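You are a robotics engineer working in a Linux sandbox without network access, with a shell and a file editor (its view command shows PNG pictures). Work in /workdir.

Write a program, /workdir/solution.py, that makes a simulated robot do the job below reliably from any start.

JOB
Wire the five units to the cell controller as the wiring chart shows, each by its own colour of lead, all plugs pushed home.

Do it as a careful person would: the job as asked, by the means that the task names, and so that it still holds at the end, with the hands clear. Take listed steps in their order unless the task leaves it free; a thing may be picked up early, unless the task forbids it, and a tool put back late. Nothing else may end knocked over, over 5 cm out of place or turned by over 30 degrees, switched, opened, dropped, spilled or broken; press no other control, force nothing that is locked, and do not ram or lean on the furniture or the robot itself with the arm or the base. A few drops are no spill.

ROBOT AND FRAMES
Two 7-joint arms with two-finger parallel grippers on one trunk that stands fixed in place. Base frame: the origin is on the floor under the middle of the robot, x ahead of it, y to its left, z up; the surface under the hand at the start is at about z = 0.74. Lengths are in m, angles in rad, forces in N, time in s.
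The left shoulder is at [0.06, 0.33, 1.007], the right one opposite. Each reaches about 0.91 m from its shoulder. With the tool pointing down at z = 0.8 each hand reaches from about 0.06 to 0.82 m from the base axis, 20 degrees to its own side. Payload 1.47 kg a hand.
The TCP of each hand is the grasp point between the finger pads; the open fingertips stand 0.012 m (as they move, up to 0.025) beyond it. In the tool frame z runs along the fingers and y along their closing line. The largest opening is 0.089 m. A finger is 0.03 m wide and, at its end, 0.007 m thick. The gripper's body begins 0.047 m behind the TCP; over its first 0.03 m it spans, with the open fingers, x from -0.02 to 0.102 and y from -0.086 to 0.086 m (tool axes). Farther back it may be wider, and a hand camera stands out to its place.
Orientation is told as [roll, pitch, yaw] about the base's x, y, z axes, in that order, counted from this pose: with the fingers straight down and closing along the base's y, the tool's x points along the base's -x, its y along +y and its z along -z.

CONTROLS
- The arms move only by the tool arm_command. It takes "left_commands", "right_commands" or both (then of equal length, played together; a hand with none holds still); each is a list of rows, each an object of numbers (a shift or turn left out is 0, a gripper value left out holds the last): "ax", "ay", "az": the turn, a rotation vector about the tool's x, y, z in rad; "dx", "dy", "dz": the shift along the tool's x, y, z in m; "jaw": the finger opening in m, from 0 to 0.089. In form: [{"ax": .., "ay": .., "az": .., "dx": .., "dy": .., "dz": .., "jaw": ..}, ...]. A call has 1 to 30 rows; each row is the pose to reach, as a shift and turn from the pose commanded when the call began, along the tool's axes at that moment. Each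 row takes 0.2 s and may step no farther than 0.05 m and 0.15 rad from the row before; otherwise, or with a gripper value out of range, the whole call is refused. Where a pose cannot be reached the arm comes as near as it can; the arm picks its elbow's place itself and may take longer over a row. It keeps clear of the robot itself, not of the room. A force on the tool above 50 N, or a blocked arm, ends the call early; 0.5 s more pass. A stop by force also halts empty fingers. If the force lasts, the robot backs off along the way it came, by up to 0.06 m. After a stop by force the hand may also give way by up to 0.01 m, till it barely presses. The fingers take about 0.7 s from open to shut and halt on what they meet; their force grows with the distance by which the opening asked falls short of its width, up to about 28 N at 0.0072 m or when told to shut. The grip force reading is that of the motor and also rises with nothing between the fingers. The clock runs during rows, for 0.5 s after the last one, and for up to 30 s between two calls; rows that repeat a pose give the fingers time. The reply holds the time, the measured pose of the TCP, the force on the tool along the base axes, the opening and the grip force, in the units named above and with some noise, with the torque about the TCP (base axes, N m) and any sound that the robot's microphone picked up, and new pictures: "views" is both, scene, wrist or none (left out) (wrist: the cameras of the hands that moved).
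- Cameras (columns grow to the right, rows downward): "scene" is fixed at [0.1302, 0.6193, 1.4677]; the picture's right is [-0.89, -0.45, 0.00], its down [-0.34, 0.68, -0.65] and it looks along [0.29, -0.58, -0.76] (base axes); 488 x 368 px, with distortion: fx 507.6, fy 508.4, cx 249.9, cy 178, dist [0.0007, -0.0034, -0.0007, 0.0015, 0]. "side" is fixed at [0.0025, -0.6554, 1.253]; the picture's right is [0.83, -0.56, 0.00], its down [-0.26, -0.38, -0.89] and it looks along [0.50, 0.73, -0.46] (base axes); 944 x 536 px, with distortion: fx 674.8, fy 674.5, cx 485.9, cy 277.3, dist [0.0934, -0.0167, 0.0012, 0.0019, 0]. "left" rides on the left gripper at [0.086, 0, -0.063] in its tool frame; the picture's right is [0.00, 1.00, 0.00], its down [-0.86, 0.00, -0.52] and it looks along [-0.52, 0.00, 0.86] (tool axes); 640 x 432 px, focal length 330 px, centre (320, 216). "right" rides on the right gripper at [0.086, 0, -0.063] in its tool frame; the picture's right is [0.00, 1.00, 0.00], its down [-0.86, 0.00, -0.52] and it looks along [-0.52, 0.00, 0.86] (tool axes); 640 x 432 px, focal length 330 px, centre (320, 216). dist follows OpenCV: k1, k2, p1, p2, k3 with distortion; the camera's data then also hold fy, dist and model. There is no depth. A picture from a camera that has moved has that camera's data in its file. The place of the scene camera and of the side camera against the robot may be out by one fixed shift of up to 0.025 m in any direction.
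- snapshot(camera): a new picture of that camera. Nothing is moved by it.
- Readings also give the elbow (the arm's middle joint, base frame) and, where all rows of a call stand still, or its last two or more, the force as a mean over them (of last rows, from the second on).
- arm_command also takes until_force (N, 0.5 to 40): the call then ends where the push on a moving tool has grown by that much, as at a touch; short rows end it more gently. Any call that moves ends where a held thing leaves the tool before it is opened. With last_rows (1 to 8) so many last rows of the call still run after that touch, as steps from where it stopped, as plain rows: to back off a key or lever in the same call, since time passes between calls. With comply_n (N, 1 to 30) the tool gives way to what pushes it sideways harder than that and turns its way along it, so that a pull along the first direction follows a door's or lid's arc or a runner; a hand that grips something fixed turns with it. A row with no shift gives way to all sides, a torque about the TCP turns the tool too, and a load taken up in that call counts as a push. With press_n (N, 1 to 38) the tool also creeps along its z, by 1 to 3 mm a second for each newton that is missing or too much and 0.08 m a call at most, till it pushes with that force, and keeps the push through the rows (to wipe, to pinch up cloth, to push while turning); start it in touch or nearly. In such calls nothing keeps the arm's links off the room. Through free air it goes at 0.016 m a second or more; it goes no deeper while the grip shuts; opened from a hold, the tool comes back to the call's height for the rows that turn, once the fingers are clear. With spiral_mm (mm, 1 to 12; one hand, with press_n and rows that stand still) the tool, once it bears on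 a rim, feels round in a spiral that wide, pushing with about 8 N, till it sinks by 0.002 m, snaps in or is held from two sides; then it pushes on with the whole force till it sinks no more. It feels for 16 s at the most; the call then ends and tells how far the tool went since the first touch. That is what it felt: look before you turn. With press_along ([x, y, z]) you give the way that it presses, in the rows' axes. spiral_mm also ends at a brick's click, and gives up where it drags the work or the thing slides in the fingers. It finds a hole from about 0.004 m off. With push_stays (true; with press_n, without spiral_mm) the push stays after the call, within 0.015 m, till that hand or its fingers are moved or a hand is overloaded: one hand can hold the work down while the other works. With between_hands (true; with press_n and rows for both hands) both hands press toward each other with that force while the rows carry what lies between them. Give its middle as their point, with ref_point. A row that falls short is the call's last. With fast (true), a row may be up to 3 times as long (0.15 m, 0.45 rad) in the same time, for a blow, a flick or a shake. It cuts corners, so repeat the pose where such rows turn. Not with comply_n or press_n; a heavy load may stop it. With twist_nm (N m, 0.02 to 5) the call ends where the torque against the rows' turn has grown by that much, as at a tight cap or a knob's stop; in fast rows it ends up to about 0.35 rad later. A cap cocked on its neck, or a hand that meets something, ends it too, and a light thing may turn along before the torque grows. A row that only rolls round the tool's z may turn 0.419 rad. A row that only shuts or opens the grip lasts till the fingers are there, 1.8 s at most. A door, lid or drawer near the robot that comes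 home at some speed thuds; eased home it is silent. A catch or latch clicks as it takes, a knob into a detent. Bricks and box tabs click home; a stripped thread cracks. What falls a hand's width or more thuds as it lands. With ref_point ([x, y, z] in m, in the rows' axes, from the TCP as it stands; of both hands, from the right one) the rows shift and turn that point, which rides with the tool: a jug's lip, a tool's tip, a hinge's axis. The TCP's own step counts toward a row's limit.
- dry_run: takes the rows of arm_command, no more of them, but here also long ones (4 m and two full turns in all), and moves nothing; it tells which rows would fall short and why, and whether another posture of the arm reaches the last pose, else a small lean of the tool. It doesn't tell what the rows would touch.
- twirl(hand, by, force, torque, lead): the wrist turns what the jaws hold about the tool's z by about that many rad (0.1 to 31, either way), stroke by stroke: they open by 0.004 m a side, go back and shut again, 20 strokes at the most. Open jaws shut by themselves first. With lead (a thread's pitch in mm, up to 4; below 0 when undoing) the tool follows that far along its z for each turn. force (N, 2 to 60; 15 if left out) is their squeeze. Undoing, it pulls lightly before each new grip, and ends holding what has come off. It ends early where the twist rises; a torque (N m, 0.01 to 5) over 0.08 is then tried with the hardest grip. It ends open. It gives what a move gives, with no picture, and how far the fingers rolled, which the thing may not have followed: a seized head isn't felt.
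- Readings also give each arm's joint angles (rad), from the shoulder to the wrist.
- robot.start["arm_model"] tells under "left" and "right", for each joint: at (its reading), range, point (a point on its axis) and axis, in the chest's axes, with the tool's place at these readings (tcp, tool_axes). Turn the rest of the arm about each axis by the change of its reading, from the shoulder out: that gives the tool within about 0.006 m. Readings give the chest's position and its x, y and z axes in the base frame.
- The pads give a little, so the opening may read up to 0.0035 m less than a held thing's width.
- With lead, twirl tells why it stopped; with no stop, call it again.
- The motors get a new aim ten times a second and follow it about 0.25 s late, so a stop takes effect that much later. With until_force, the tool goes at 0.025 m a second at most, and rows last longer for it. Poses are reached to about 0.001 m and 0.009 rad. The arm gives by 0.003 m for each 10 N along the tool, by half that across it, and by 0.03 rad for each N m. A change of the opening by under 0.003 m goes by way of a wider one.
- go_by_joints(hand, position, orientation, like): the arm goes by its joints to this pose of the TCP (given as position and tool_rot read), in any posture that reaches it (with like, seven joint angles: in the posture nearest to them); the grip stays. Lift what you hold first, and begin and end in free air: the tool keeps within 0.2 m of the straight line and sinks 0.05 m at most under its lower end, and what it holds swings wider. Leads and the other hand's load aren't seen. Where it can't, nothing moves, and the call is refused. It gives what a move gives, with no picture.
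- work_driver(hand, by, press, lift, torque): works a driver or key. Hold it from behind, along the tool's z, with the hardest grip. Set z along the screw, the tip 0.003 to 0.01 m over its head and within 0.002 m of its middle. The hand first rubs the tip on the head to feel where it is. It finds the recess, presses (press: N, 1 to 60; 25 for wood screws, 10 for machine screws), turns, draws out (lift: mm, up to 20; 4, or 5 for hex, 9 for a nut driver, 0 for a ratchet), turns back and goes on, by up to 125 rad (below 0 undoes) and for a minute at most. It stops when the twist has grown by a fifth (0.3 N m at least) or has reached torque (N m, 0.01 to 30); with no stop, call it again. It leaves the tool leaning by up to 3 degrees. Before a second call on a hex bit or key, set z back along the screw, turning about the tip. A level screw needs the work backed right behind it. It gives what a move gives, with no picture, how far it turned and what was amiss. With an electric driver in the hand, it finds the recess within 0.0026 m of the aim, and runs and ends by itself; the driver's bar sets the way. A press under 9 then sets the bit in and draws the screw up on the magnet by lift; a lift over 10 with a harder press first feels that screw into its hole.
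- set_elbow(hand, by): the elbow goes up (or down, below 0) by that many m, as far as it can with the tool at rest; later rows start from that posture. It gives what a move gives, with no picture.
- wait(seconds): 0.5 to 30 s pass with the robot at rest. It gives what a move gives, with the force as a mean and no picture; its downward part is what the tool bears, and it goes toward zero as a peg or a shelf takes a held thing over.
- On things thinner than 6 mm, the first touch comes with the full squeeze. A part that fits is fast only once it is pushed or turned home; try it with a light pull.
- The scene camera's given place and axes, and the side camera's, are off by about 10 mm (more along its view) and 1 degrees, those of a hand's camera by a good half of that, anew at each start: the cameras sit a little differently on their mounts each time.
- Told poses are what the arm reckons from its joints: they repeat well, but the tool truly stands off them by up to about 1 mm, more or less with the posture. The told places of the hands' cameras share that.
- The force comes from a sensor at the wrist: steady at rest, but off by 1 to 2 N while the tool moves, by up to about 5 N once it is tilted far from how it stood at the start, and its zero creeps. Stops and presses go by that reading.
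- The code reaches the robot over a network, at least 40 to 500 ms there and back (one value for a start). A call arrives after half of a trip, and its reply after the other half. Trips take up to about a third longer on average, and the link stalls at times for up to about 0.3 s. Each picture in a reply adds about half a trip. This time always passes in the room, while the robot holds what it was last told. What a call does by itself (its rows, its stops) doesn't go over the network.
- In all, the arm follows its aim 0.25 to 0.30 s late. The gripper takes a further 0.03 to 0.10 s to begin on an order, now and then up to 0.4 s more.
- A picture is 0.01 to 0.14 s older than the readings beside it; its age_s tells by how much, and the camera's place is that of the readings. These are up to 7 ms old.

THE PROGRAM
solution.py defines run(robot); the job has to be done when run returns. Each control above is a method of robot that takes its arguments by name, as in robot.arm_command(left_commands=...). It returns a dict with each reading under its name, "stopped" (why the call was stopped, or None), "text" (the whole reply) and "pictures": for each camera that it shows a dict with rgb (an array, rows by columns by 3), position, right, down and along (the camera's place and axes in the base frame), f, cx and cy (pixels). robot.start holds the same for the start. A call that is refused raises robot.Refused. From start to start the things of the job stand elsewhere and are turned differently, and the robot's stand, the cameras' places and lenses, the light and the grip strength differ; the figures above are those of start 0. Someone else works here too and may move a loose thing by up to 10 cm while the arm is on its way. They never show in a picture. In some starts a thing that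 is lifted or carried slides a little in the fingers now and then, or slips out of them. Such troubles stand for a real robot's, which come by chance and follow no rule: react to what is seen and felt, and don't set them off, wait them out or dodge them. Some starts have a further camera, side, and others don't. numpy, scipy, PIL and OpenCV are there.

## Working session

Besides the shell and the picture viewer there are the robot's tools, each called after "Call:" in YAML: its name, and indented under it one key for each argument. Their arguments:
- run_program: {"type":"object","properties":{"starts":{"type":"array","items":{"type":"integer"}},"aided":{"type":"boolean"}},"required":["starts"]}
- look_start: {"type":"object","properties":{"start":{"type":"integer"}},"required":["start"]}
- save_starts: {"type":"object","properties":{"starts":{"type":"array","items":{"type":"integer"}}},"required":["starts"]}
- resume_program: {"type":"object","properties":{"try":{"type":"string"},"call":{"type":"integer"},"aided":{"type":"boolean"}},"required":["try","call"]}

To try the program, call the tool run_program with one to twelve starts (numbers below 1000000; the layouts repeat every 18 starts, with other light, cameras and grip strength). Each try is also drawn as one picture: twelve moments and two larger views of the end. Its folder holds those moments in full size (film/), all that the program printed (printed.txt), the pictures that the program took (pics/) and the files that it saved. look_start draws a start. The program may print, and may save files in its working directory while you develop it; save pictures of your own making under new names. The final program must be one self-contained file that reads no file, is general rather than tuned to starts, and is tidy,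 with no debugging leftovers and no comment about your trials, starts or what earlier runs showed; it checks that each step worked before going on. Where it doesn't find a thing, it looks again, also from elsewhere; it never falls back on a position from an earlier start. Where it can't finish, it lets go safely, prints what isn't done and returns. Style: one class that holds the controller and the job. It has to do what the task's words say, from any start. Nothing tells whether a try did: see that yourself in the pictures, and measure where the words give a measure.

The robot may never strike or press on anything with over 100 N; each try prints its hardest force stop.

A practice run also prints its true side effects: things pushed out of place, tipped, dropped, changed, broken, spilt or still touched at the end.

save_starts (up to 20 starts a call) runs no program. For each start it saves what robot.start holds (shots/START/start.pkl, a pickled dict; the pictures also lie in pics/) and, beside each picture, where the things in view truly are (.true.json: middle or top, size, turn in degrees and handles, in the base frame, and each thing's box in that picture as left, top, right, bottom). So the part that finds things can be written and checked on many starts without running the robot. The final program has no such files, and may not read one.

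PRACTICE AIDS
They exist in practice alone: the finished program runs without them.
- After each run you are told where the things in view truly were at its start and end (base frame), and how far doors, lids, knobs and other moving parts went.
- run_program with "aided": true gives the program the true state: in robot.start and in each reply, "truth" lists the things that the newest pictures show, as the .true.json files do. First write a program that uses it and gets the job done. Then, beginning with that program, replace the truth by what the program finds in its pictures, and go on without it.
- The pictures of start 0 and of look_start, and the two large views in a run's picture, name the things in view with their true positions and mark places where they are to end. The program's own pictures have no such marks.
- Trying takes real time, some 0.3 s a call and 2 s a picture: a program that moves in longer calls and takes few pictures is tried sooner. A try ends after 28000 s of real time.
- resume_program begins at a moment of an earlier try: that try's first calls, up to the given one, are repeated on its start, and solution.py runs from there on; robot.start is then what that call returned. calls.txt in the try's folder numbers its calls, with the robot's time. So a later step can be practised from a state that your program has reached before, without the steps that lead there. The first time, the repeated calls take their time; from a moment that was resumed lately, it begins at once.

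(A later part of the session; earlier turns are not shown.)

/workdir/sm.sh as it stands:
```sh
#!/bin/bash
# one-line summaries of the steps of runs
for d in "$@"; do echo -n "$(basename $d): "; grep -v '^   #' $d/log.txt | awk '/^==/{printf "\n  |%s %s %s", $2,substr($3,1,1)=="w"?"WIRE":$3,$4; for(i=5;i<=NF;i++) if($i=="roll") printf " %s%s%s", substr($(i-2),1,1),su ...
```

Call:
run_program:
  starts: [1999,2000,2001,2003,2004,2006,2007,2009,2011,2013,2014,2015]
  aided: true

```text
start 1999: the program ran to its end; ended at 719 s after 372 calls; force stops 0; side effects: none; picture: runs/018_start1999/film.png
truly, at the start (base frame, m): blue lead middle [0.238, 0.017, 0.743]; blue plug middle [0.242, 0.234, 0.747], turned -1.0 degrees; blue plug middle [0.234, -0.199, 0.747], turned 179.0 degrees; yellow lead middle [0.263, -0.052, 0.743]; yellow plug middle [0.271, 0.163, 0.747], turned -2.0 degrees; yellow plug middle [0.254, -0.266, 0.747], turned 178.0 degrees; green lead middle [0.34, 0.125, 0.743]; green plug middle [0.361, 0.339, 0.747], turned -6.0 degrees; green plug middle [0.318, -0.088, 0.747], turned 174.0 degrees; red lead middle [0.361, -0.041, 0.743]; red plug middle [0.365, 0.173, 0.747], turned -1.0 degrees; red plug middle [0.358, -0.256, 0.747], turned 179.0 degrees; white lead middle [0.423, -0.064, 0.743]; white plug middle [0.404, 0.15, 0.747], turned 5.0 degrees; white plug middle [0.441, -0.278, 0.747], turned -175.0 degrees
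truly, at the end (base frame, m): blue lead middle [0.333, 0.183, 0.762]; blue plug middle [0.441, 0.27, 0.78], turned -90.0 degrees; blue plug middle [0.441, 0.092, 0.781], turned -90.0 degrees; yellow lead middle [0.334, 0.095, 0.761]; yellow plug middle [0.44, 0.185, 0.78], turned -90.0 degrees; yellow plug middle [0.439, 0.0, 0.78], turned -90.0 degrees; green lead middle [0.338, -0.063, 0.764]; green plug middle [0.439, 0.046, 0.781], turned -90.0 degrees; green plug middle [0.44, -0.175, 0.78], turned -90.0 degrees; red lead middle [0.336, -0.172, 0.759]; red plug middle [0.44, -0.092, 0.78], turned -90.0 degrees; red plug middle [0.44, -0.25, 0.78], turned -90.0 degrees; white lead middle [0.351, -0.186, 0.763]; white plug middle [0.439, -0.046, 0.78], turned -89.0 degrees; white plug middle [0.44, -0.324, 0.78], turned -92.0 degrees
All leads are wired as the chart shows.

start 2000: the program ran to its end; ended at 584 s after 347 calls; force stops 0; side effects: none; picture: runs/018_start2000/film.png
truly, at the start (base frame, m): blue lead middle [0.332, -0.019, 0.743]; blue plug middle [0.325, 0.198, 0.747], turned 2.0 degrees; blue plug middle [0.339, -0.235, 0.747], turned -178.0 degrees; yellow lead middle [0.392, -0.04, 0.745]; yellow plug middle [0.432, 0.169, 0.748], turned -20.0 degrees; yellow plug middle [0.384, -0.254, 0.747], turned -180.0 degrees; green lead middle [0.391, 0.088, 0.743]; green plug middle [0.364, 0.301, 0.747], turned 8.0 degrees; green plug middle [0.415, -0.125, 0.747], turned -173.0 degrees; red lead middle [0.472, -0.107, 0.743]; red plug middle [0.445, 0.106, 0.747], turned 7.0 degrees; red plug middle [0.498, -0.32, 0.747], turned -173.0 degrees; white lead middle [0.485, 0.07, 0.743]; white plug middle [0.448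, 0.282, 0.747], turned 10.0 degrees; white plug middle [0.522, -0.142, 0.747], turned -170.0 degrees
truly, at the end (base frame, m): blue lead middle [0.433, 0.184, 0.763]; blue plug middle [0.541, 0.27, 0.781], turned -90.0 degrees; blue plug middle [0.541, 0.092, 0.78], turned -90.0 degrees; yellow lead middle [0.434, 0.096, 0.759]; yellow plug middle [0.539, 0.185, 0.78], turned -90.0 degrees; yellow plug middle [0.539, 0.0, 0.779], turned -90.0 degrees; green lead middle [0.438, -0.063, 0.764]; green plug middle [0.539, 0.046, 0.779], turned -90.0 degrees; green plug middle [0.54, -0.175, 0.781], turned -90.0 degrees; red lead middle [0.432, -0.172, 0.76]; red plug middle [0.54, -0.092, 0.78], turned -90.0 degrees; red plug middle [0.54, -0.25, 0.781], turned -90.0 degrees; white lead middle [0.45, -0.185, 0.768]; white plug middle [0.54, -0.046, 0.78], turned -90.0 degrees; white plug middle [0.54, -0.325, 0.78], turned -90.0 degrees
All leads are wired as the chart shows.

start 2001: the program ran to its end; ended at 648 s after 395 calls; force stops 0; side effects: none; picture: runs/018_start2001/film.png
truly, at the start (base frame, m): blue lead middle [0.306, 0.076, 0.743]; blue plug middle [0.339, 0.291, 0.747], turned -7.0 degrees; blue plug middle [0.286, -0.14, 0.747], turned 177.0 degrees; yellow lead middle [0.377, -0.167, 0.745]; yellow plug middle [0.333, 0.041, 0.747], turned 4.0 degrees; yellow plug middle [0.433, -0.373, 0.747], turned -168.0 degrees; green lead middle [0.372, -0.004, 0.743]; green plug middle [0.386, 0.209, 0.747], turned -5.0 degrees; green plug middle [0.322, -0.209, 0.747], turned 157.0 degrees; red lead middle [0.389, -0.131, 0.745]; red plug middle [0.41, 0.082, 0.747], turned -1.0 degrees; red plug middle [0.342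, -0.34, 0.747], turned 167.0 degrees; white lead middle [0.428, -0.047, 0.743]; white plug middle [0.422, 0.167, 0.747], turned 2.0 degrees; white plug middle [0.434, -0.262, 0.747], turned -178.0 degrees; wiring chart middle [0.781, -0.111, 0.873], turned -86.0 degrees
truly, at the end (base frame, m): blue lead middle [0.383, 0.133, 0.763]; blue plug middle [0.491, 0.22, 0.781], turned -90.0 degrees; blue plug middle [0.491, 0.042, 0.781], turned -90.0 degrees; yellow lead middle [0.384, 0.046, 0.762]; yellow plug middle [0.489, 0.135, 0.781], turned -90.0 degrees; yellow plug middle [0.49, -0.05, 0.78], turned -90.0 degrees; green lead middle [0.394, -0.092, 0.764]; green plug middle [0.489, -0.003, 0.78], turned -92.0 degrees; green plug middle [0.489, -0.224, 0.78], turned -93.0 degrees; red lead middle [0.381, -0.218, 0.76]; red plug middle [0.489, -0.142, 0.78], turned -90.0 degrees; red plug middle [0.49, -0.3, 0.78], turned -90.0 degrees; white lead middle [0.401, -0.235, 0.766]; white plug middle [0.489, -0.096, 0.781], turned -90.0 degrees; white plug middle [0.49, -0.375, 0.781], turned -90.0 degrees
All leads are wired as the chart shows.

start 2003: the program ran to its end; ended at 705 s after 346 calls; force stops 0; side effects: none; picture: runs/018_start2003/film.png
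truly, at the start (base frame, m): blue lead middle [0.266, -0.085, 0.743]; blue plug middle [0.254, 0.131, 0.747], turned 2.0 degrees; blue plug middle [0.276, -0.301, 0.747], turned -177.0 degrees; yellow lead middle [0.286, 0.114, 0.743]; yellow plug middle [0.316, 0.326, 0.747], turned -8.0 degrees; yellow plug middle [0.252, -0.099, 0.747], turned 168.0 degrees; green lead middle [0.362, 0.11, 0.745]; green plug middle [0.396, 0.321, 0.747], turned -6.0 degrees; green plug middle [0.296, -0.092, 0.748], turned 154.0 degrees; red lead middle [0.328, 0.027, 0.743]; red plug middle [0.335, 0.239, 0.747], turned -10.0 degrees; red plug middle [0.334, -0.186, 0.747], turned 175.0 degrees; white lead middle [0.401, -0.064, 0.743]; white plug middle [0.384, 0.15, 0.747], turned 5.0 degrees; white plug middle [0.418, -0.278, 0.747], turned -175.0 degrees; wiring chart middle [0.698, -0.123, 0.873], turned -88.0 degrees
truly, at the end (base frame, m): blue lead middle [0.333, 0.183, 0.761]; blue plug middle [0.441, 0.27, 0.78], turned -90.0 degrees; blue plug middle [0.441, 0.092, 0.78], turned -90.0 degrees; yellow lead middle [0.334, 0.095, 0.762]; yellow plug middle [0.439, 0.185, 0.781], turned -90.0 degrees; yellow plug middle [0.439, 0.0, 0.781], turned -90.0 degrees; green lead middle [0.346, -0.084, 0.765]; green plug middle [0.439, 0.046, 0.78], turned -90.0 degrees; green plug middle [0.44, -0.175, 0.78], turned -90.0 degrees; red lead middle [0.338, -0.15, 0.759]; red plug middle [0.44, -0.092, 0.78], turned -90.0 degrees; red plug middle [0.44, -0.249, 0.78], turned -91.0 degrees; white lead middle [0.352, -0.177, 0.769]; white plug middle [0.44, -0.046, 0.781], turned -90.0 degrees; white plug middle [0.44, -0.325, 0.781], turned -91.0 degrees
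All leads are wired as the chart shows.

start 2004: the program ran to its end; ended at 679 s after 349 calls; force stops 0; side effects: none; picture: runs/018_start2004/film.png
truly, at the start (base frame, m): blue lead middle [0.228, 0.077, 0.743]; blue plug middle [0.229, 0.294, 0.747], turned 0.0 degrees; blue plug middle [0.228, -0.139, 0.747], turned 180.0 degrees; yellow lead middle [0.261, -0.057, 0.743]; yellow plug middle [0.297, 0.155, 0.747], turned -10.0 degrees; yellow plug middle [0.226, -0.269, 0.747], turned 170.0 degrees; green lead middle [0.398, 0.082, 0.743]; green plug middle [0.37, 0.292, 0.747], turned -2.0 degrees; green plug middle [0.425, -0.128, 0.747], turned 177.0 degrees; red lead middle [0.382, -0.001, 0.744]; red plug middle [0.436, 0.207, 0.747], turned -13.0 degrees; red plug middle [0.34, -0.211, 0.747], turned 173.0 degrees; white lead middle [0.395, -0.011, 0.745]; white plug middle [0.398, 0.204, 0.747], turned -1.0 degrees; white plug middle [0.398, -0.225, 0.747], turned -180.0 degrees; wiring chart middle [0.706, -0.065, 0.873], turned -100.0 degrees
truly, at the end (base frame, m): blue lead middle [0.333, 0.183, 0.762]; blue plug middle [0.441, 0.27, 0.781], turned -90.0 degrees; blue plug middle [0.441, 0.092, 0.78], turned -90.0 degrees; yellow lead middle [0.334, 0.095, 0.763]; yellow plug middle [0.439, 0.185, 0.781], turned -90.0 degrees; yellow plug middle [0.439, 0.0, 0.781], turned -90.0 degrees; green lead middle [0.338, -0.063, 0.765]; green plug middle [0.439, 0.046, 0.781], turned -90.0 degrees; green plug middle [0.44, -0.175, 0.78], turned -90.0 degrees; red lead middle [0.335, -0.17, 0.76]; red plug middle [0.439, -0.092, 0.781], turned -90.0 degrees; red plug middle [0.44, -0.25, 0.78], turned -90.0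 degrees; white lead middle [0.35, -0.186, 0.765]; white plug middle [0.44, -0.046, 0.78], turned -89.0 degrees; white plug middle [0.44, -0.324, 0.78], turned -91.0 degrees
All leads are wired as the chart shows.

start 2006: the program ran to its end; ended at 847 s after 404 calls; force stops 0; side effects: none; picture: runs/018_start2006/film.png
truly, at the start (base frame, m): blue lead middle [0.232, 0.096, 0.743]; blue plug middle [0.248, 0.312, 0.747], turned -4.0 degrees; blue plug middle [0.216, -0.12, 0.747], turned 176.0 degrees; yellow lead middle [0.346, 0.084, 0.745]; yellow plug middle [0.395, 0.294, 0.747], turned -13.0 degrees; yellow plug middle [0.283, -0.12, 0.747], turned 159.0 degrees; green lead middle [0.313, -0.01, 0.743]; green plug middle [0.32, 0.202, 0.747], turned -8.0 degrees; green plug middle [0.302, -0.222, 0.747], turned 169.0 degrees; red lead middle [0.425, -0.148, 0.743]; red plug middle [0.439, 0.066, 0.747], turned -4.0 degrees; red plug middle [0.41, -0.362, 0.747], turned 176.0 degrees; white lead middle [0.391, -0.033, 0.743]; white plug middle [0.389, 0.182, 0.747], turned 1.0 degrees; white plug middle [0.393, -0.248, 0.747], turned -179.0 degrees; wiring chart middle [0.706, 0.026, 0.873], turned -87.0 degrees
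truly, at the end (base frame, m): blue lead middle [0.333, 0.183, 0.762]; blue plug middle [0.441, 0.27, 0.78], turned -90.0 degrees; blue plug middle [0.441, 0.092, 0.78], turned -90.0 degrees; yellow lead middle [0.334, 0.095, 0.762]; yellow plug middle [0.439, 0.185, 0.781], turned -90.0 degrees; yellow plug middle [0.439, 0.0, 0.781], turned -90.0 degrees; green lead middle [0.343, -0.047, 0.763]; green plug middle [0.439, 0.046, 0.779], turned -90.0 degrees; green plug middle [0.44, -0.174, 0.78], turned -92.0 degrees; red lead middle [0.336, -0.169, 0.76]; red plug middle [0.439, -0.092, 0.78], turned -90.0 degrees; red plug middle [0.44, -0.25, 0.781], turned -90.0 degrees; white lead middle [0.35, -0.187, 0.764]; white plug middle [0.439, -0.046, 0.78], turned -89.0 degrees; white plug middle [0.44, -0.325, 0.78], turned -91.0 degrees
All leads are wired as the chart shows.

start 2007: the program ran to its end; ended at 688 s after 413 calls; force stops 0; side effects: none; picture: runs/018_start2007/film.png
truly, at the start (base frame, m): blue lead middle [0.27, 0.124, 0.743]; blue plug middle [0.305, 0.337, 0.747], turned -9.0 degrees; blue plug middle [0.236, -0.089, 0.747], turned 175.0 degrees; yellow lead middle [0.245, -0.083, 0.745]; yellow plug middle [0.212, 0.127, 0.747], turned 20.0 degrees; yellow plug middle [0.238, -0.297, 0.747], turned 176.0 degrees; green lead middle [0.417, -0.065, 0.743]; green plug middle [0.436, 0.149, 0.747], turned -4.0 degrees; green plug middle [0.397, -0.279, 0.747], turned 179.0 degrees; red lead middle [0.355, 0.061, 0.743]; red plug middle [0.363, 0.276, 0.747], turned -2.0 degrees; red plug middle [0.347, -0.153, 0.747], turned 178.0 degrees; white lead middle [0.404, -0.122, 0.745]; white plug middle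 [0.384, 0.09, 0.747], turned -2.0 degrees; white plug middle [0.445, -0.333, 0.747], turned -169.0 degrees; wiring chart middle [0.706, 0.019, 0.873], turned -83.0 degrees
truly, at the end (base frame, m): blue lead middle [0.333, 0.183, 0.762]; blue plug middle [0.441, 0.27, 0.781], turned -90.0 degrees; blue plug middle [0.441, 0.092, 0.78], turned -90.0 degrees; yellow lead middle [0.334, 0.095, 0.762]; yellow plug middle [0.439, 0.185, 0.781], turned -90.0 degrees; yellow plug middle [0.439, 0.0, 0.781], turned -90.0 degrees; green lead middle [0.339, -0.062, 0.759]; green plug middle [0.44, 0.046, 0.78], turned -90.0 degrees; green plug middle [0.44, -0.175, 0.779], turned -90.0 degrees; red lead middle [0.331, -0.167, 0.761]; red plug middle [0.439, -0.092, 0.78], turned -90.0 degrees; red plug middle [0.44, -0.25, 0.781], turned -90.0 degrees; white lead middle [0.35, -0.186, 0.769]; white plug middle [0.439, -0.046, 0.781], turned -90.0 degrees; white plug middle [0.44, -0.325, 0.78], turned -90.0 degrees
All leads are wired as the chart shows.

start 2009: the program ran to its end; ended at 639 s after 376 calls; force stops 0; side effects: none; picture: runs/018_start2009/film.png
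truly, at the start (base frame, m): blue lead middle [0.296, 0.164, 0.743]; blue plug middle [0.307, 0.381, 0.747], turned 2.0 degrees; blue plug middle [0.28, -0.052, 0.747], turned 177.0 degrees; yellow lead middle [0.315, 0.083, 0.743]; yellow plug middle [0.292, 0.297, 0.747], turned 7.0 degrees; yellow plug middle [0.331, -0.132, 0.747], turned -176.0 degrees; green lead middle [0.361, 0.085, 0.743]; green plug middle [0.353, 0.3, 0.747], turned 2.0 degrees; green plug middle [0.369, -0.13, 0.747], turned -178.0 degrees; red lead middle [0.421, -0.041, 0.743]; red plug middle [0.474, 0.167, 0.747], turned -14.0 degrees; red plug middle [0.368, -0.249, 0.747], turned 166.0 degrees; white lead middle [0.483, 0.052, 0.743]; white plug middle [0.495, 0.267, 0.747], turned -3.0 degrees; white plug middle [0.472, -0.162, 0.747], turned 177.0 degrees
truly, at the end (base frame, m): blue lead middle [0.383, 0.234, 0.762]; blue plug middle [0.491, 0.32, 0.781], turned -90.0 degrees; blue plug middle [0.491, 0.142, 0.78], turned -91.0 degrees; yellow lead middle [0.384, 0.145, 0.763]; yellow plug middle [0.489, 0.235, 0.781], turned -90.0 degrees; yellow plug middle [0.489, 0.05, 0.781], turned -90.0 degrees; green lead middle [0.388, -0.014, 0.767]; green plug middle [0.489, 0.096, 0.781], turned -90.0 degrees; green plug middle [0.489, -0.125, 0.781], turned -90.0 degrees; red lead middle [0.382, -0.119, 0.761]; red plug middle [0.489, -0.042, 0.78], turned -90.0 degrees; red plug middle [0.489, -0.2, 0.781], turned -90.0 degrees; white lead middle [0.4, -0.136, 0.768]; white plug middle [0.489, 0.004, 0.781], turned -90.0 degrees; white plug middle [0.489, -0.275, 0.781], turned -90.0 degrees
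All leads are wired as the chart shows.

start 2011: the program ran to its end; ended at 818 s after 399 calls; force stops 0; side effects: none; picture: runs/018_start2011/film.png
truly, at the start (base frame, m): blue lead middle [0.224, 0.092, 0.743]; blue plug middle [0.221, 0.308, 0.747], turned 1.0 degrees; blue plug middle [0.226, -0.125, 0.747], turned -179.0 degrees; yellow lead middle [0.269, 0.017, 0.743]; yellow plug middle [0.26, 0.232, 0.747], turned 3.0 degrees; yellow plug middle [0.279, -0.198, 0.747], turned -177.0 degrees; green lead middle [0.33, 0.139, 0.743]; green plug middle [0.332, 0.354, 0.747], turned 0.0 degrees; green plug middle [0.328, -0.075, 0.747], turned 180.0 degrees; red lead middle [0.425, -0.016, 0.743]; red plug middle [0.43, 0.199, 0.747], turned -2.0 degrees; red plug middle [0.411, -0.23, 0.747], turned 177.0 degrees; white lead middle [0.406, 0.132, 0.743]; white plug middle [0.403, 0.346, 0.747], turned 2.0 degrees; white plug middle [0.412, -0.083, 0.747], turned -176.0 degrees; wiring chart middle [0.72, 0.183, 0.873], turned -82.0 degrees
truly, at the end (base frame, m): blue lead middle [0.333, 0.283, 0.762]; blue plug middle [0.441, 0.37, 0.781], turned -90.0 degrees; blue plug middle [0.441, 0.192, 0.78], turned -90.0 degrees; yellow lead middle [0.334, 0.195, 0.762]; yellow plug middle [0.439, 0.285, 0.781], turned -90.0 degrees; yellow plug middle [0.439, 0.1, 0.781], turned -90.0 degrees; green lead middle [0.338, 0.037, 0.765]; green plug middle [0.439, 0.146, 0.781], turned -90.0 degrees; green plug middle [0.439, -0.075, 0.781], turned -90.0 degrees; red lead middle [0.333, -0.078, 0.76]; red plug middle [0.439, 0.008, 0.78], turned -90.0 degrees; red plug middle [0.44, -0.15, 0.78], turned -89.0 degrees;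 white lead middle [0.351, -0.086, 0.766]; white plug middle [0.44, 0.054, 0.78], turned -90.0 degrees; white plug middle [0.44, -0.225, 0.78], turned -90.0 degrees
All leads are wired as the chart shows.

start 2013: the program ran to its end; ended at 579 s after 368 calls; force stops 0; side effects: none; picture: runs/018_start2013/film.png
truly, at the start (base frame, m): blue lead middle [0.236, 0.075, 0.743]; blue plug middle [0.24, 0.291, 0.747], turned -1.0 degrees; blue plug middle [0.231, -0.142, 0.747], turned 179.0 degrees; yellow lead middle [0.29, 0.036, 0.743]; yellow plug middle [0.297, 0.251, 0.747], turned -1.0 degrees; yellow plug middle [0.286, -0.179, 0.747], turned 178.0 degrees; green lead middle [0.325, 0.203, 0.743]; green plug middle [0.332, 0.417, 0.747], turned -3.0 degrees; green plug middle [0.342, -0.011, 0.747], turned -170.0 degrees; red lead middle [0.425, 0.181, 0.743]; red plug middle [0.435, 0.396, 0.747], turned -3.0 degrees; red plug middle [0.414, -0.033, 0.747], turned 177.0 degrees; white lead middle [0.374, 0.016, 0.743]; white plug middle [0.407, 0.228, 0.747], turned -9.0 degrees; white plug middle [0.341, -0.196, 0.747], turned 171.0 degrees; wiring chart middle [0.756, 0.103, 0.873], turned -94.0 degrees
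truly, at the end (base frame, m): blue lead middle [0.333, 0.283, 0.762]; blue plug middle [0.441, 0.37, 0.781], turned -90.0 degrees; blue plug middle [0.441, 0.192, 0.78], turned -90.0 degrees; yellow lead middle [0.334, 0.195, 0.761]; yellow plug middle [0.439, 0.285, 0.781], turned -90.0 degrees; yellow plug middle [0.439, 0.1, 0.78], turned -90.0 degrees; green lead middle [0.339, 0.037, 0.761]; green plug middle [0.44, 0.146, 0.78], turned -90.0 degrees; green plug middle [0.439, -0.075, 0.781], turned -90.0 degrees; red lead middle [0.346, -0.087, 0.765]; red plug middle [0.439, 0.008, 0.781], turned -90.0 degrees; red plug middle [0.44, -0.15, 0.78], turned -90.0 degrees; white lead middle [0.349, -0.087, 0.763]; white plug middle [0.439, 0.054, 0.78], turned -89.0 degrees; white plug middle [0.439, -0.225, 0.78], turned -91.0 degrees
All leads are wired as the chart shows.

start 2014: the program ran to its end; ended at 1771 s after 895 calls; force stops 0; side effects: none; picture: runs/018_start2014/film.png
truly, at the start (base frame, m): blue lead middle [0.217, 0.026, 0.743]; blue plug middle [0.216, 0.243, 0.747], turned 0.0 degrees; blue plug middle [0.218, -0.19, 0.747], turned -180.0 degrees; yellow lead middle [0.28, -0.088, 0.745]; yellow plug middle [0.238, 0.121, 0.747], turned 15.0 degrees; yellow plug middle [0.27, -0.297, 0.747], turned 163.0 degrees; green lead middle [0.283, 0.02, 0.743]; green plug middle [0.307, 0.233, 0.747], turned -6.0 degrees; green plug middle [0.251, -0.191, 0.747], turned 173.0 degrees; red lead middle [0.364, -0.133, 0.743]; red plug middle [0.367, 0.082, 0.747], turned -1.0 degrees; red plug middle [0.361, -0.348, 0.747], turned 179.0 degrees; white lead middle [0.4, -0.063, 0.743]; white plug middle [0.386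, 0.151, 0.747], turned 4.0 degrees; white plug middle [0.414, -0.278, 0.747], turned -176.0 degrees; wiring chart middle [0.714, -0.01, 0.873], turned -77.0 degrees
truly, at the end (base frame, m): blue lead middle [0.333, 0.183, 0.761]; blue plug middle [0.441, 0.27, 0.78], turned -90.0 degrees; blue plug middle [0.441, 0.092, 0.78], turned -90.0 degrees; yellow lead middle [0.339, 0.081, 0.76]; yellow plug middle [0.439, 0.185, 0.78], turned -89.0 degrees; yellow plug middle [0.439, 0.0, 0.781], turned -89.0 degrees; green lead middle [0.356, -0.04, 0.763]; green plug middle [0.439, 0.046, 0.78], turned -90.0 degrees; green plug middle [0.44, -0.174, 0.78], turned -92.0 degrees; red lead middle [0.343, -0.385, 0.743]; red plug middle [0.361, -0.171, 0.747], turned -5.0 degrees; red plug middle [0.32, -0.598, 0.747], turned 174.0 degrees; white lead middle [0.353, -0.187, 0.76]; white plug middle [0.439, -0.046, 0.78], turned -89.0 degrees; white plug middle [0.439, -0.325, 0.781], turned -90.0 degrees
Not done: these leads are not wired: red

start 2015: the program ran to its end; ended at 693 s after 345 calls; force stops 0; side effects: none; picture: runs/018_start2015/film.png
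truly, at the start (base frame, m): blue lead middle [0.281, 0.184, 0.743]; blue plug middle [0.302, 0.399, 0.747], turned -5.0 degrees; blue plug middle [0.263, -0.032, 0.747], turned 176.0 degrees; yellow lead middle [0.295, 0.047, 0.743]; yellow plug middle [0.311, 0.261, 0.747], turned -3.0 degrees; yellow plug middle [0.275, -0.167, 0.747], turned 175.0 degrees; green lead middle [0.475, 0.132, 0.743]; green plug middle [0.458, 0.346, 0.747], turned 1.0 degrees; green plug middle [0.491, -0.082, 0.747], turned -176.0 degrees; red lead middle [0.387, 0.122, 0.743]; red plug middle [0.376, 0.336, 0.747], turned 3.0 degrees; red plug middle [0.398, -0.093, 0.747], turned -178.0 degrees; white lead middle [0.418, 0.045, 0.744]; white plug middle [0.488, 0.247, 0.748], turned -22.0 degrees; white plug middle [0.373, -0.164, 0.747], turned 171.0 degrees
truly, at the end (base frame, m): blue lead middle [0.383, 0.233, 0.762]; blue plug middle [0.491, 0.32, 0.781], turned -90.0 degrees; blue plug middle [0.491, 0.142, 0.78], turned -90.0 degrees; yellow lead middle [0.384, 0.145, 0.762]; yellow plug middle [0.489, 0.235, 0.781], turned -90.0 degrees; yellow plug middle [0.489, 0.05, 0.781], turned -90.0 degrees; green lead middle [0.388, -0.013, 0.765]; green plug middle [0.49, 0.096, 0.78], turned -90.0 degrees; green plug middle [0.49, -0.125, 0.78], turned -90.0 degrees; red lead middle [0.381, -0.118, 0.761]; red plug middle [0.489, -0.042, 0.78], turned -90.0 degrees; red plug middle [0.49, -0.2, 0.78], turned -90.0 degrees; white lead middle [0.401, -0.136, 0.767]; white plug middle [0.489, 0.004, 0.781], turned -90.0 degrees; white plug middle [0.49, -0.275, 0.781], turned -90.0 degrees
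All leads are wired as the chart shows.
```

```bash
cd /workdir && ./sm.sh runs/018_*
```

```text
018_start1999:   |t52 shift white re0  |t95 WIRE white ls-16 rs0 ok ok  |t190 shift red ls0  |t238 WIRE red ls0 rs0 ok ok  |t338 shift green ls0  |t381 WIRE green ls0 rs0 ok ok  |t474 shift yellow ls0  |t525 WIRE yellow ls0 rs0 ok ok  |t617 WIRE blue ls0 rs0 ok ok  |t718 end 
018_start2000:   |t41 WIRE red ls0 rs5 ok ok  |t117 shift white ls0  |t159 WIRE white ls0 rs0 ok ok  |t257 shift yellow ls0  |t300 WIRE yellow ls0 rs0 ok ok  |t378 shift green ls0  |t413 WIRE green ls0 rs0 ok ok  |t504 WIRE blue ls0 rs0 ok ok  |t584 end 
018_start2001:   |t45 WIRE red ls0 rs0 ok ok  |t124 WIRE white ls0 rs0 ok ok  |t204 shift green ls0  |t240 shift green ls0  |t276 WIRE green ls0 rs0 ok ok  |t356 shift yellow ls0  |t402 shift yellow ls0  |t441 shift yellow ls0  |t479 WIRE yellow ls0 rs0 ok ok  |t564 WIRE blue ls0 rs0 ok ok  |t648 end 
018_start2003:   |t50 WIRE red ls0 rs0 ok ok  |t150 shift green ls0  |t199 shift green ls0  |t246 WIRE green ls0 rs0 ok ok  |t343 shift white ls0  |t399 WIRE white ls0 rs0 ok ok  |t505 WIRE yellow ls0 rs0 ok ok  |t597 WIRE blue ls0 rs0 ok ok  |t703 end 
018_start2004:   |t50 WIRE white ls-5 rs5 ok ok  |t140 shift red le-0  |t184 WIRE red ls0 rs5 ok ok  |t282 shift green ls0  |t337 WIRE green ls0 rs5 ok ok  |t441 WIRE yellow ls0 rs-9 ok ok  |t537 shift blue rs0  |t582 WIRE blue ls0 rs0 ok ok  |t678 end 
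018_start2006:   |t57 WIRE white ls0 rs5 ok ok  |t153 shift red le-0  |t204 WIRE red ls0 rs16 ok ok  |t312 shift green ls0  |t367 shift green ls0  |t415 WIRE green ls0 rs0 ok ok  |t522 shift yellow ls0  |t572 shift yellow ls0  |t635 WIRE yellow ls0 rs0 ok ok  |t741 WIRE blue ls5 rs0 ok ok  |t846 end 
018_start2007:   |t39 WIRE red ls0 rs0 ok ok  |t123 shift white re0 TAKEFAIL-right(0.0403)  |t148 shift white ls0  |t198 shift white ls0  |t240 WIRE white ls0 rs13 TAKEFAIL-right(0.0221)  |t275 shift white re0  |t312 WIRE white ls0 rs0 ok ok  |t408 shift green le-0  |t442 WIRE green ls0 rs5 ok ok  |t521 WIRE yellow ls0 rs-5 ok ok  |t608 WIRE blue ls0 rs0 ok ok  |t688 end 
018_start2009:   |t42 shift red le-0  |t82 WIRE red ls-5 rs0 ok ok  |t168 shift white le-0  |t207 shift white re0  |t246 WIRE white ls0 rs0 ok ok  |t335 shift green ls0  |t377 WIRE green ls0 rs0 ok ok  |t469 WIRE yellow ls0 rs0 ok ok  |t554 WIRE blue ls0 rs0 ok ok  |t639 end 
018_start2011:   |t56 shift red le-0  |t103 WIRE red ls0 rs16 ok ok  |t202 shift white re0  |t250 WIRE white ls-9 rs0 ok ok  |t353 shift green ls0  |t400 WIRE green ls0 rs0 ok ok  |t499 shift yellow rs0  |t547 WIRE yellow ls0 rs0 ok ok  |t650 shift blue rs0  |t704 WIRE blue ls0 rs0 ok ok  |t816 end 
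018_start2013:   |t45 shift white le-0  |t79 WIRE white ls-5 rs0 ok ok  |t150 shift red le-0  |t185 shift red re0  |t220 WIRE red ls0 rs5 ok ok  |t303 shift green ls0  |t338 WIRE green ls0 rs0 ok ok  |t414 WIRE yellow ls0 rs0 ok ok  |t497 WIRE blue ls5 rs0 ok ok  |t579 end 
018_start2014:   |t55 shift white re0  |t106 WIRE white ls0 rs0 ok ok  |t204 WIRE green ls0 rs0 ok ok  |t307 WIRE yellow ls0 rs0 ok ok  |t415 shift red rs0  |t473 shift red rs0  |t523 shift red rs0  |t571 shift red rs0  |t620 shift red rs0  |t669 shift red rs0  |t719 shift blue rs0  |t770 WIRE blue ls0 rs0 ok ok  |t880 shift red rs0  |t932 shift red rs0 TAKEFAIL-right(0.0)  |t982 shift red rs0  |t1033 shift red rs0  |t1082 shift red rs0  |t1134 shift red rs0  |t1186 shift red rs0  |t1237 shift red rs0  |t1289 shift red rs0  |t1341 shift red rs0  |t1392 shift red rs0  |t1442 shift red rs0  |t1492 shift red rs0  |t1541 shift red rs0  |t1587 shift red rs0  |t1636 shift red rs0  |t1685 shift red rs0  |t1733 shift red rs0
018_start2015:   |t49 WIRE red ls0 rs0 ok ok  |t157 shift white le-0  |t205 WIRE white ls0 rs0 ok ok  |t305 shift green le-0 TAKEFAIL-left(0.04)  |t340 shift green ls-13  |t397 WIRE green ls0 rs16 ok ok  |t502 WIRE yellow ls0 rs0 ok ok  |t597 WIRE blue ls0 rs0 ok ok  |t692 end 
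```

```bash
cd /workdir; ls; wc -l src/*; grep -v '^   #' runs/018_start2014/log.txt | cut -c1-260 | head -120
```

```text
__pycache__
build.sh
dev
lg.sh
montage.py
pics
runs
shots
sm.sh
solution.py
src
start0
tmp
tr.py
  254 src/0_head.py
  131 src/1_vision.py
  134 src/2_motion.py
   54 src/3_survey.py
   24 src/4_chart.py
  178 src/5_table.py
  235 src/6_hands.py
  171 src/7_job.py
    4 src/9_run.py
   43 src/devbase.py
   20 src/exp1.py
   88 src/exp2.py
   46 src/exp3.py
   55 src/exp4.py
   20 src/exp5.py
 1457 total
  SOCKETS 10 0.4548 -0.0272 12
  CHART [('blue', [0, 2]), ('green', [3, 7]), ('yellow', [1, 4]), ('white', [5, 9]), ('red', [6, 8])]
  TRUTH b(239,270,7 h90 p0) b(237,-163,7 h-90 p0) g(148,260,7 h84 p0) g(204,-164,7 h-97 p0) r(88,109,7 h89 p0) r(94,-321,7 h-91 p0) w(69,178,7 h94 p0) w(41,-251,7 h-86 p0) y(217,148,7 h105 p0) y(185,-270,7 h-107 p0)
  FOUND b(240,268,7 h90 p0)0.89 b(236,-161,7 h-89 p0)0.88 g(149,260,7 h84 p0)0.87 g(203,-164,7 h-97 p0)0.86 r(88,109,7 h89 p0)0.88 r(92,-320,7 h-90 p0)0.88 w(70,179,7 h93 p0)0.87 w(39,-250,7 h-86 p0)0.89 y(218,148,7 h105 p0)0.91 y(183,-269,7 h-107 p0)0.90 fill
  SEATS - - - - - - - - - -
== t55 shift white right end roll 0 lean -0.35 cost 0.08 w(39,-250,7 h-86 p0) to >(65,-250,7 h1 p0) 0.04
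  SECOND right [-0.6, -0.3, 0.0]
  TAKE right True 0.0301 [0.0, 0.0, 0.0038]
  TRUTH b(239,270,7 h90 p0) b(237,-163,7 h-90 p0) g(148,260,7 h84 p0) g(204,-164,7 h-97 p0) r(88,109,7 h89 p0) r(94,-321,7 h-91 p0) w(69,178,7 h94 p0) w(66,-251,7 h-91 p0) y(217,148,7 h105 p0) y(185,-270,7 h-107 p0)
  FOUND b(240,268,7 h90 p0)0.90 b(236,-161,7 h-89 p0)0.88 g(149,260,7 h84 p0)0.88 g(203,-164,7 h-97 p0)0.87 r(88,109,7 h89 p0)0.88 r(92,-320,7 h-90 p0)0.89 w(70,179,7 h94 p0)0.87 w(64,-250,7 h-90 p0)0.88 y(218,148,7 h105 p0)0.91 y(183,-270,7 h-107 p0)0.90 fill
  SEATS - - - - - - - - - -
== t106 wire white left side roll 0 lean 0.00 cost 0.00 w(70,179,7 h94 p0) right side roll 0 lean 0.00 cost 0.00 w(64,-250,7 h-90 p0) 
  SECOND left [-0.6, -0.8, 0.0]
  SECOND right [-0.7, -1.3, 0.0]
  TAKE left True 0.015 [-0.004, 0.0, -0.0026]
  TAKE right True 0.015 [-0.004, 0.0, -0.0028]
  TRUTH w(39,-19,39 h0 p0) w(68,-298,87 h0 p0)
  socket [0.1, -18.7, 40.0]
  INSERT left True
  TRUTH w(16,-19,41 h0 p-2) w(40,-298,39 h0 p0)
  socket [1.6, -297.5, 40.0]
  INSERT right True
  TRUTH b(239,270,7 h90 p0) b(237,-163,7 h-90 p0) g(148,260,7 h84 p0) g(204,-164,7 h-97 p0) r(88,109,7 h89 p0) r(94,-321,7 h-91 p0) w(16,-19,41 h0 p-2) w(16,-298,41 h0 p-3) y(217,148,7 h105 p0) y(185,-270,7 h-107 p0)
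  FOUND b(240,269,7 h90 p0)0.89 b(236,-161,7 h-89 p0)0.88 g(149,260,7 h84 p0)0.88 g(203,-164,7 h-97 p0)0.87 r(88,109,7 h89 p0)0.88 r(92,-320,7 h-90 p0)0.88 y(218,148,7 h105 p0)0.91 y(183,-269,7 h-107 p0)0.90 filled 0000010001 over ['yg'] views 6
  SEATS - - - - - -0.1 - - - -0.4
== t204 wire green left side roll 0 lean 0.00 cost 0.00 g(149,260,7 h84 p0) right side roll 0 lean 0.00 cost 0.00 g(203,-164,7 h-97 p0) 
  SECOND left [0.2, -1.3, 0.0]
  SECOND right [0.7, -0.1, 0.0]
  TAKE left True 0.015 [-0.004, 0.0, -0.0029]
  TAKE right True 0.0147 [-0.004, 0.0, -0.0027]
  TRUTH g(38,74,39 h0 p0) g(66,-167,88 h0 p0)
  socket [-0.3, 73.4, 39.9]
  INSERT left True
  TRUTH g(16,73,41 h0 p-2) g(38,-147,40 h0 p0)
  socket [0.6, -147.5, 40.1]
  INSERT right True
  TRUTH b(239,270,7 h90 p0) b(237,-163,7 h-90 p0) g(16,73,41 h0 p-2) g(15,-148,41 h0 p-2) r(88,109,7 h89 p0) r(94,-321,7 h-91 p0) w(16,-19,41 h0 p-2) w(16,-298,41 h0 p-2) y(217,142,7 h112 p0) y(184,-273,7 h-103 p0)
  FOUND b(240,268,7 h90 p0)0.89 b(236,-161,7 h-89 p0)0.88 r(88,109,7 h89 p0)0.87 r(92,-320,7 h-90 p0)0.87 y(218,142,7 h112 p0)0.90 y(183,-272,7 h-103 p0)0.90 filled 0001010101 over [] views 6
  SEATS - - - -0.1 - 0.1 - -0.2 - -1.0
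== t307 wire yellow left side roll 0 lean 0.00 cost 0.00 y(218,142,7 h112 p0) right side roll 0 lean 0.00 cost 0.00 y(183,-272,7 h-103 p0) 
  SECOND left [-0.2, -1.0, 0.0]
  SECOND right [0.0, -0.6, 0.0]
  TAKE left True 0.0147 [-0.004, 0.0, -0.0028]
  TAKE right True 0.0147 [-0.004, 0.0, -0.0025]
  TRUTH y(65,267,87 h1 p0) y(39,27,40 h0 p0)
  socket [-0.1, 27.3, 39.8]
  INSERT right True
  TRUTH y(39,212,40 h0 p0) y(16,27,41 h1 p-3)
  socket [-1.0, 212.6, 39.9]
  INSERT left True
  TRUTH b(239,270,7 h90 p0) b(237,-163,7 h-90 p0) g(16,73,40 h0 p-1) g(15,-147,40 h-2 p0) r(88,109,7 h89 p0) r(94,-321,7 h-91 p0) w(16,-19,40 h0 p-1) w(16,-298,41 h0 p-2) y(16,212,41 h1 p-2) y(16,27,41 h1 p-2)
  FOUND b(240,268,7 h90 p0)0.90 b(236,-161,7 h-89 p0)0.87 r(88,109,7 h89 p0)0.88 r(92,-319,7 h-90 p0)0.88 filled 0101110101 over [] views 6
  SEATS - 0.5 - 0.1 0.4 -0.3 - 0.0 - -0.4
== t415 shift red right side roll 0 lean 0.00 cost 0.60 r(92,-319,7 h-90 p0) to >(110,-580,7 h-92 p0) 0.48
  SECOND right [-0.2, -1.0, 0.0]
  TAKE right True 0.015 [-0.004, 0.0, -0.0031]
  TRUTH b(239,270,7 h90 p0) b(237,-163,7 h-90 p0) g(16,73,40 h0 p-1) g(15,-147,40 h-2 p0) r(95,-152,7 h88 p0) r(110,-581,7 h-92 p0) w(16,-19,40 h1 p-1) w(16,-298,41 h0 p-2) y(16,212,41 h1 p-2) y(16,27,41 h1 p-2)
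  FOUND b(240,268,7 h90 p0)0.90 b(236,-161,7 h-90 p0)0.87 r(94,-151,7 h89 p0)0.85 r(108,-579,7 h-89 p0)0.88 filled 0101110101 over [] views 6
  SEATS - 0.9 - 0.1 0.4 -0.3 - -0.1 - -1.0
== t473 shift red right side roll 0 lean 0.00 cost 0.00 r(108,-579,7 h-89 p0) to >(120,-570,7 h-94 p0) 0.40
  SECOND right [-0.6, -0.9, 0.0]
  TAKE right True 0.0147 [-0.004, 0.0, -0.0032]
  TRUTH b(239,270,7 h90 p0) b(237,-163,7 h-90 p0) g(16,73,40 h0 p-1) g(15,-147,40 h-2 p0) r(94,-143,7 h89 p0) r(120,-571,7 h-94 p0) w(16,-19,40 h1 p-1) w(16,-298,41 h0 p-2) y(16,212,41 h1 p-2) y(16,27,41 h1 p-2)
  FOUND b(240,268,7 h90 p0)0.90 b(236,-161,7 h-89 p0)0.87 r(93,-142,7 h90 p0)0.83 r(118,-569,7 h-92 p0)0.90 filled 0101110101 over [] views 6
  SEATS - 0.4 - -0.2 0.3 -0.6 - -0.3 - -1.3
== t523 shift red right side roll 0 lean 0.00 cost 0.00 r(118,-569,7 h-92 p0) to >(130,-580,7 h-95 p0) 0.39
  SECOND right [-1.1, -1.0, 0.0]
  TAKE right True 0.0147 [-0.004, 0.0, -0.0036]
  TRUTH b(239,270,7 h90 p0) b(237,-163,7 h-90 p0) g(16,73,40 h0 p-1) g(15,-147,40 h-2 p0) r(94,-152,7 h87 p0) r(130,-580,7 h-95 p0) w(16,-19,40 h1 p-1) w(16,-298,41 h0 p-2) y(16,212,41 h1 p-2) y(16,27,41 h1 p-2)
  FOUND b(240,268,7 h90 p0)0.89 b(236,-161,7 h-90 p0)0.87 r(93,-152,7 h88 p0)0.85 r(128,-578,7 h-92 p0)0.88 filled 0101110101 over [] views 6
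  SEATS - 0.5 - -0.1 0.5 -0.2 - -0.1 - -0.8
== t571 shift red right side roll 0 lean 0.00 cost 0.00 r(128,-578,7 h-92 p0) to >(145,-580,7 h-97 p0) 0.40
  SECOND right [-0.6, -1.5, 0.0]
  TAKE right True 0.015 [-0.004, 0.0, -0.0032]
  TRUTH b(239,270,7 h90 p0) b(237,-163,7 h-90 p0) g(16,73,40 h0 p-1) g(15,-147,40 h-2 p0) r(94,-154,7 h87 p0) r(145,-580,7 h-97 p0) w(16,-19,40 h1 p-1) w(16,-298,41 h0 p-2) y(16,212,41 h1 p-2) y(16,27,41 h1 p-2)
  FOUND b(240,268,7 h90 p0)0.90 b(236,-161,7 h-90 p0)0.88 r(93,-154,7 h88 p0)0.85 r(142,-578,7 h-96 p0)0.92 filled 0101110101 over [] views 6
  SEATS - 0.7 - 0.0 0.4 -0.4 - -0.2 - -1.1
== t620 shift red right side roll 0 lean 0.00 cost 0.00 r(142,-578,7 h-96 p0) to >(155,-570,7 h-98 p0) 0.40
  SECOND right [-1.3, -1.1, 0.0]
  TAKE right True 0.015 [-0.004, 0.0, -0.0023]
  TRUTH b(239,270,7 h90 p0) b(237,-163,7 h-90 p0) g(16,73,40 h0 p-1) g(15,-147,40 h-2 p0) r(93,-147,7 h87 p0) r(155,-570,7 h-99 p0) w(16,-19,40 h1 p-1) w(16,-298,41 h0 p-2) y(16,212,41 h1 p-2) y(16,27,41 h1 p-2)
  FOUND b(240,268,7 h90 p0)0.90 b(236,-161,7 h-89 p0)0.87 r(93,-146,7 h88 p0)0.84 r(152,-569,7 h-97 p0)0.90 filled 0101110101 over [] views 6
  SEATS - 0.8 - 0.0 0.5 -0.2 - -0.2 - -0.8
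== t669 shift red right side roll 0 lean 0.00 cost 0.00 r(152,-569,7 h-97 p0) to >(140,-580,7 h-96 p0) 0.40
  SECOND right [-0.9, -1.0, 0.0]
  TAKE right True 0.015 [-0.004, 0.0, -0.0032]
  TRUTH b(239,270,7 h90 p0) b(237,-163,7 h-90 p0) g(16,73,40 h0 p-1) g(15,-147,40 h-2 p0) r(94,-154,7 h85 p0) r(141,-580,7 h-96 p0) w(16,-19,40 h1 p-1) w(16,-298,41 h0 p-2) y(16,212,41 h1 p-2) y(16,27,41 h1 p-2)
  FOUND b(240,268,7 h90 p0)0.89 b(236,-161,7 h-90 p0)0.87 r(93,-153,7 h85 p0)0.84 r(138,-579,7 h-95 p0)0.91 filled 0101110101 over [] views 6
  SEATS - 0.8 - 0.1 0.5 -0.2 - -0.1 - -1.3
== t719 shift blue right side roll 0 lean 0.00 cost 0.00 b(236,-161,7 h-90 p0) to >(180,-230,7 h-83 p0) 0.18
  SECOND right [0.4, -0.6, 0.0]
  TAKE right True 0.0147 [-0.004, 0.0, -0.003]
  TRUTH b(238,197,7 h97 p0) b(180,-231,7 h-82 p0) g(16,73,40 h0 p-1) g(15,-147,40 h-2 p0) r(94,-154,7 h85 p0) r(141,-580,7 h-96 p0) w(16,-19,40 h1 p-1) w(16,-298,41 h0 p-2) y(16,212,41 h1 p-2) y(16,27,41 h1 p-2)
  FOUND b(239,196,7 h97 p0)0.89 b(179,-229,7 h-82 p0)0.87 r(141,-565,24 h-90 p7)0.86 r(138,-579,7 h-94 p0)0.89 filled 0101110101 over [] views 6
  SEATS - 0.6 - -0.2 0.2 -0.5 - -0.2 - -1.1
== t770 wire blue left side roll 0 lean 0.00 cost 0.00 b(239,196,7 h97 p0) right side roll 0 lean 0.00 cost 0.00 b(179,-229,7 h-82 p0) 
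  SECOND left [0.1, -0.3, 0.0]
  SECOND right [-0.1, -0.5, 0.0]
  TAKE left True 0.015 [-0.004, 0.0, -0.0025]
  TAKE right True 0.0147 [-0.004, 0.0, -0.0034]
  TRUTH b(65,360,87 h0 p3) b(38,119,40 h0 p0)
  socket [-0.6, 119.5, 39.9]
  INSERT right True
  TRUTH b(40,298,39 h0 p3) b(14,119,40 h0 p-1)
  socket [-1.8, 297.5, 40.1]
  INSERT left True
  TRUTH b(14,297,40 h0 p-1) b(14,119,40 h0 p-1) g(16,73,40 h0 p-1) g(15,-147,40 h-2 p0) r(94,-154,7 h85 p0) r(141,-580,7 h-96 p0) w(16,-19,40 h1 p-1) w(16,-298,41 h0 p-2) y(16,212,40 h1 p-1) y(16,27,41 h1 p-2)
  FOUND r(93,-154,7 h86 p0)0.86 r(138,-579,7 h-94 p0)0.88 filled 1111110101 over [] views 6
  SEATS -1.2 0.7 -1.1 0.0 0.4 -0.1 - 0.0 - -0.8
== t880 shift red right side roll 0 lean 0.00 cost 0.00 r(138,-579,7 h-94 p0) to >(150,-570,7 h-98 p0) 0.39
  SECOND right [-0.7, -0.7, 0.0]
  TAKE right True 0.0147 [-0.004, 0.0, -0.0027]
  TRUTH b(14,297,40 h0 p-1) b(14,119,40 h0 p-1) g(16,73,40 h0 p-1) g(15,-147,40 h-2 p0) r(93,-146,7 h85 p0) r(150,-571,7 h-98 p0) w(16,-19,40 h1 p-1) w(16,-298,41 h0 p-2) y(16,212,40 h1 p-1) y(16,27,41 h1 p-2)
  FOUND r(150,-555,25 h-93 p8)0.86 r(147,-570,7 h-96 p0)0.90 filled 1111110101 over [] views 6
  SEATS -1.1 0.7 -1.0 -0.0 0.5 -0.3 - -0.3 - -0.9
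== t932 shift red right side roll 0 lean 0.00 cost 0.00 r(150,-555,25 h-93 p0) to >(175,-150,7 h94 p0) 0.17
  SECOND right [2.4, -6.9, 0.0]
  TAKE right False 0.0 [-0.004, 0.0, -0.004]
  TRUTH b(14,297,40 h0 p-1) b(14,119,40 h0 p-1) g(16,73,40 h0 p-1) g(15,-147,40 h-2 p0) r(93,-146,7 h85 p0) r(150,-571,7 h-98 p0) w(16,-19,40 h1 p-1) w(16,-298,41 h0 p-2) y(16,212,40 h1 p-1) y(16,27,41 h1 p-2)
  FOUND r(92,-145,7 h86 p0)0.84 r(147,-570,7 h-98 p0)0.91 filled 1111110101 over [] views 6
```

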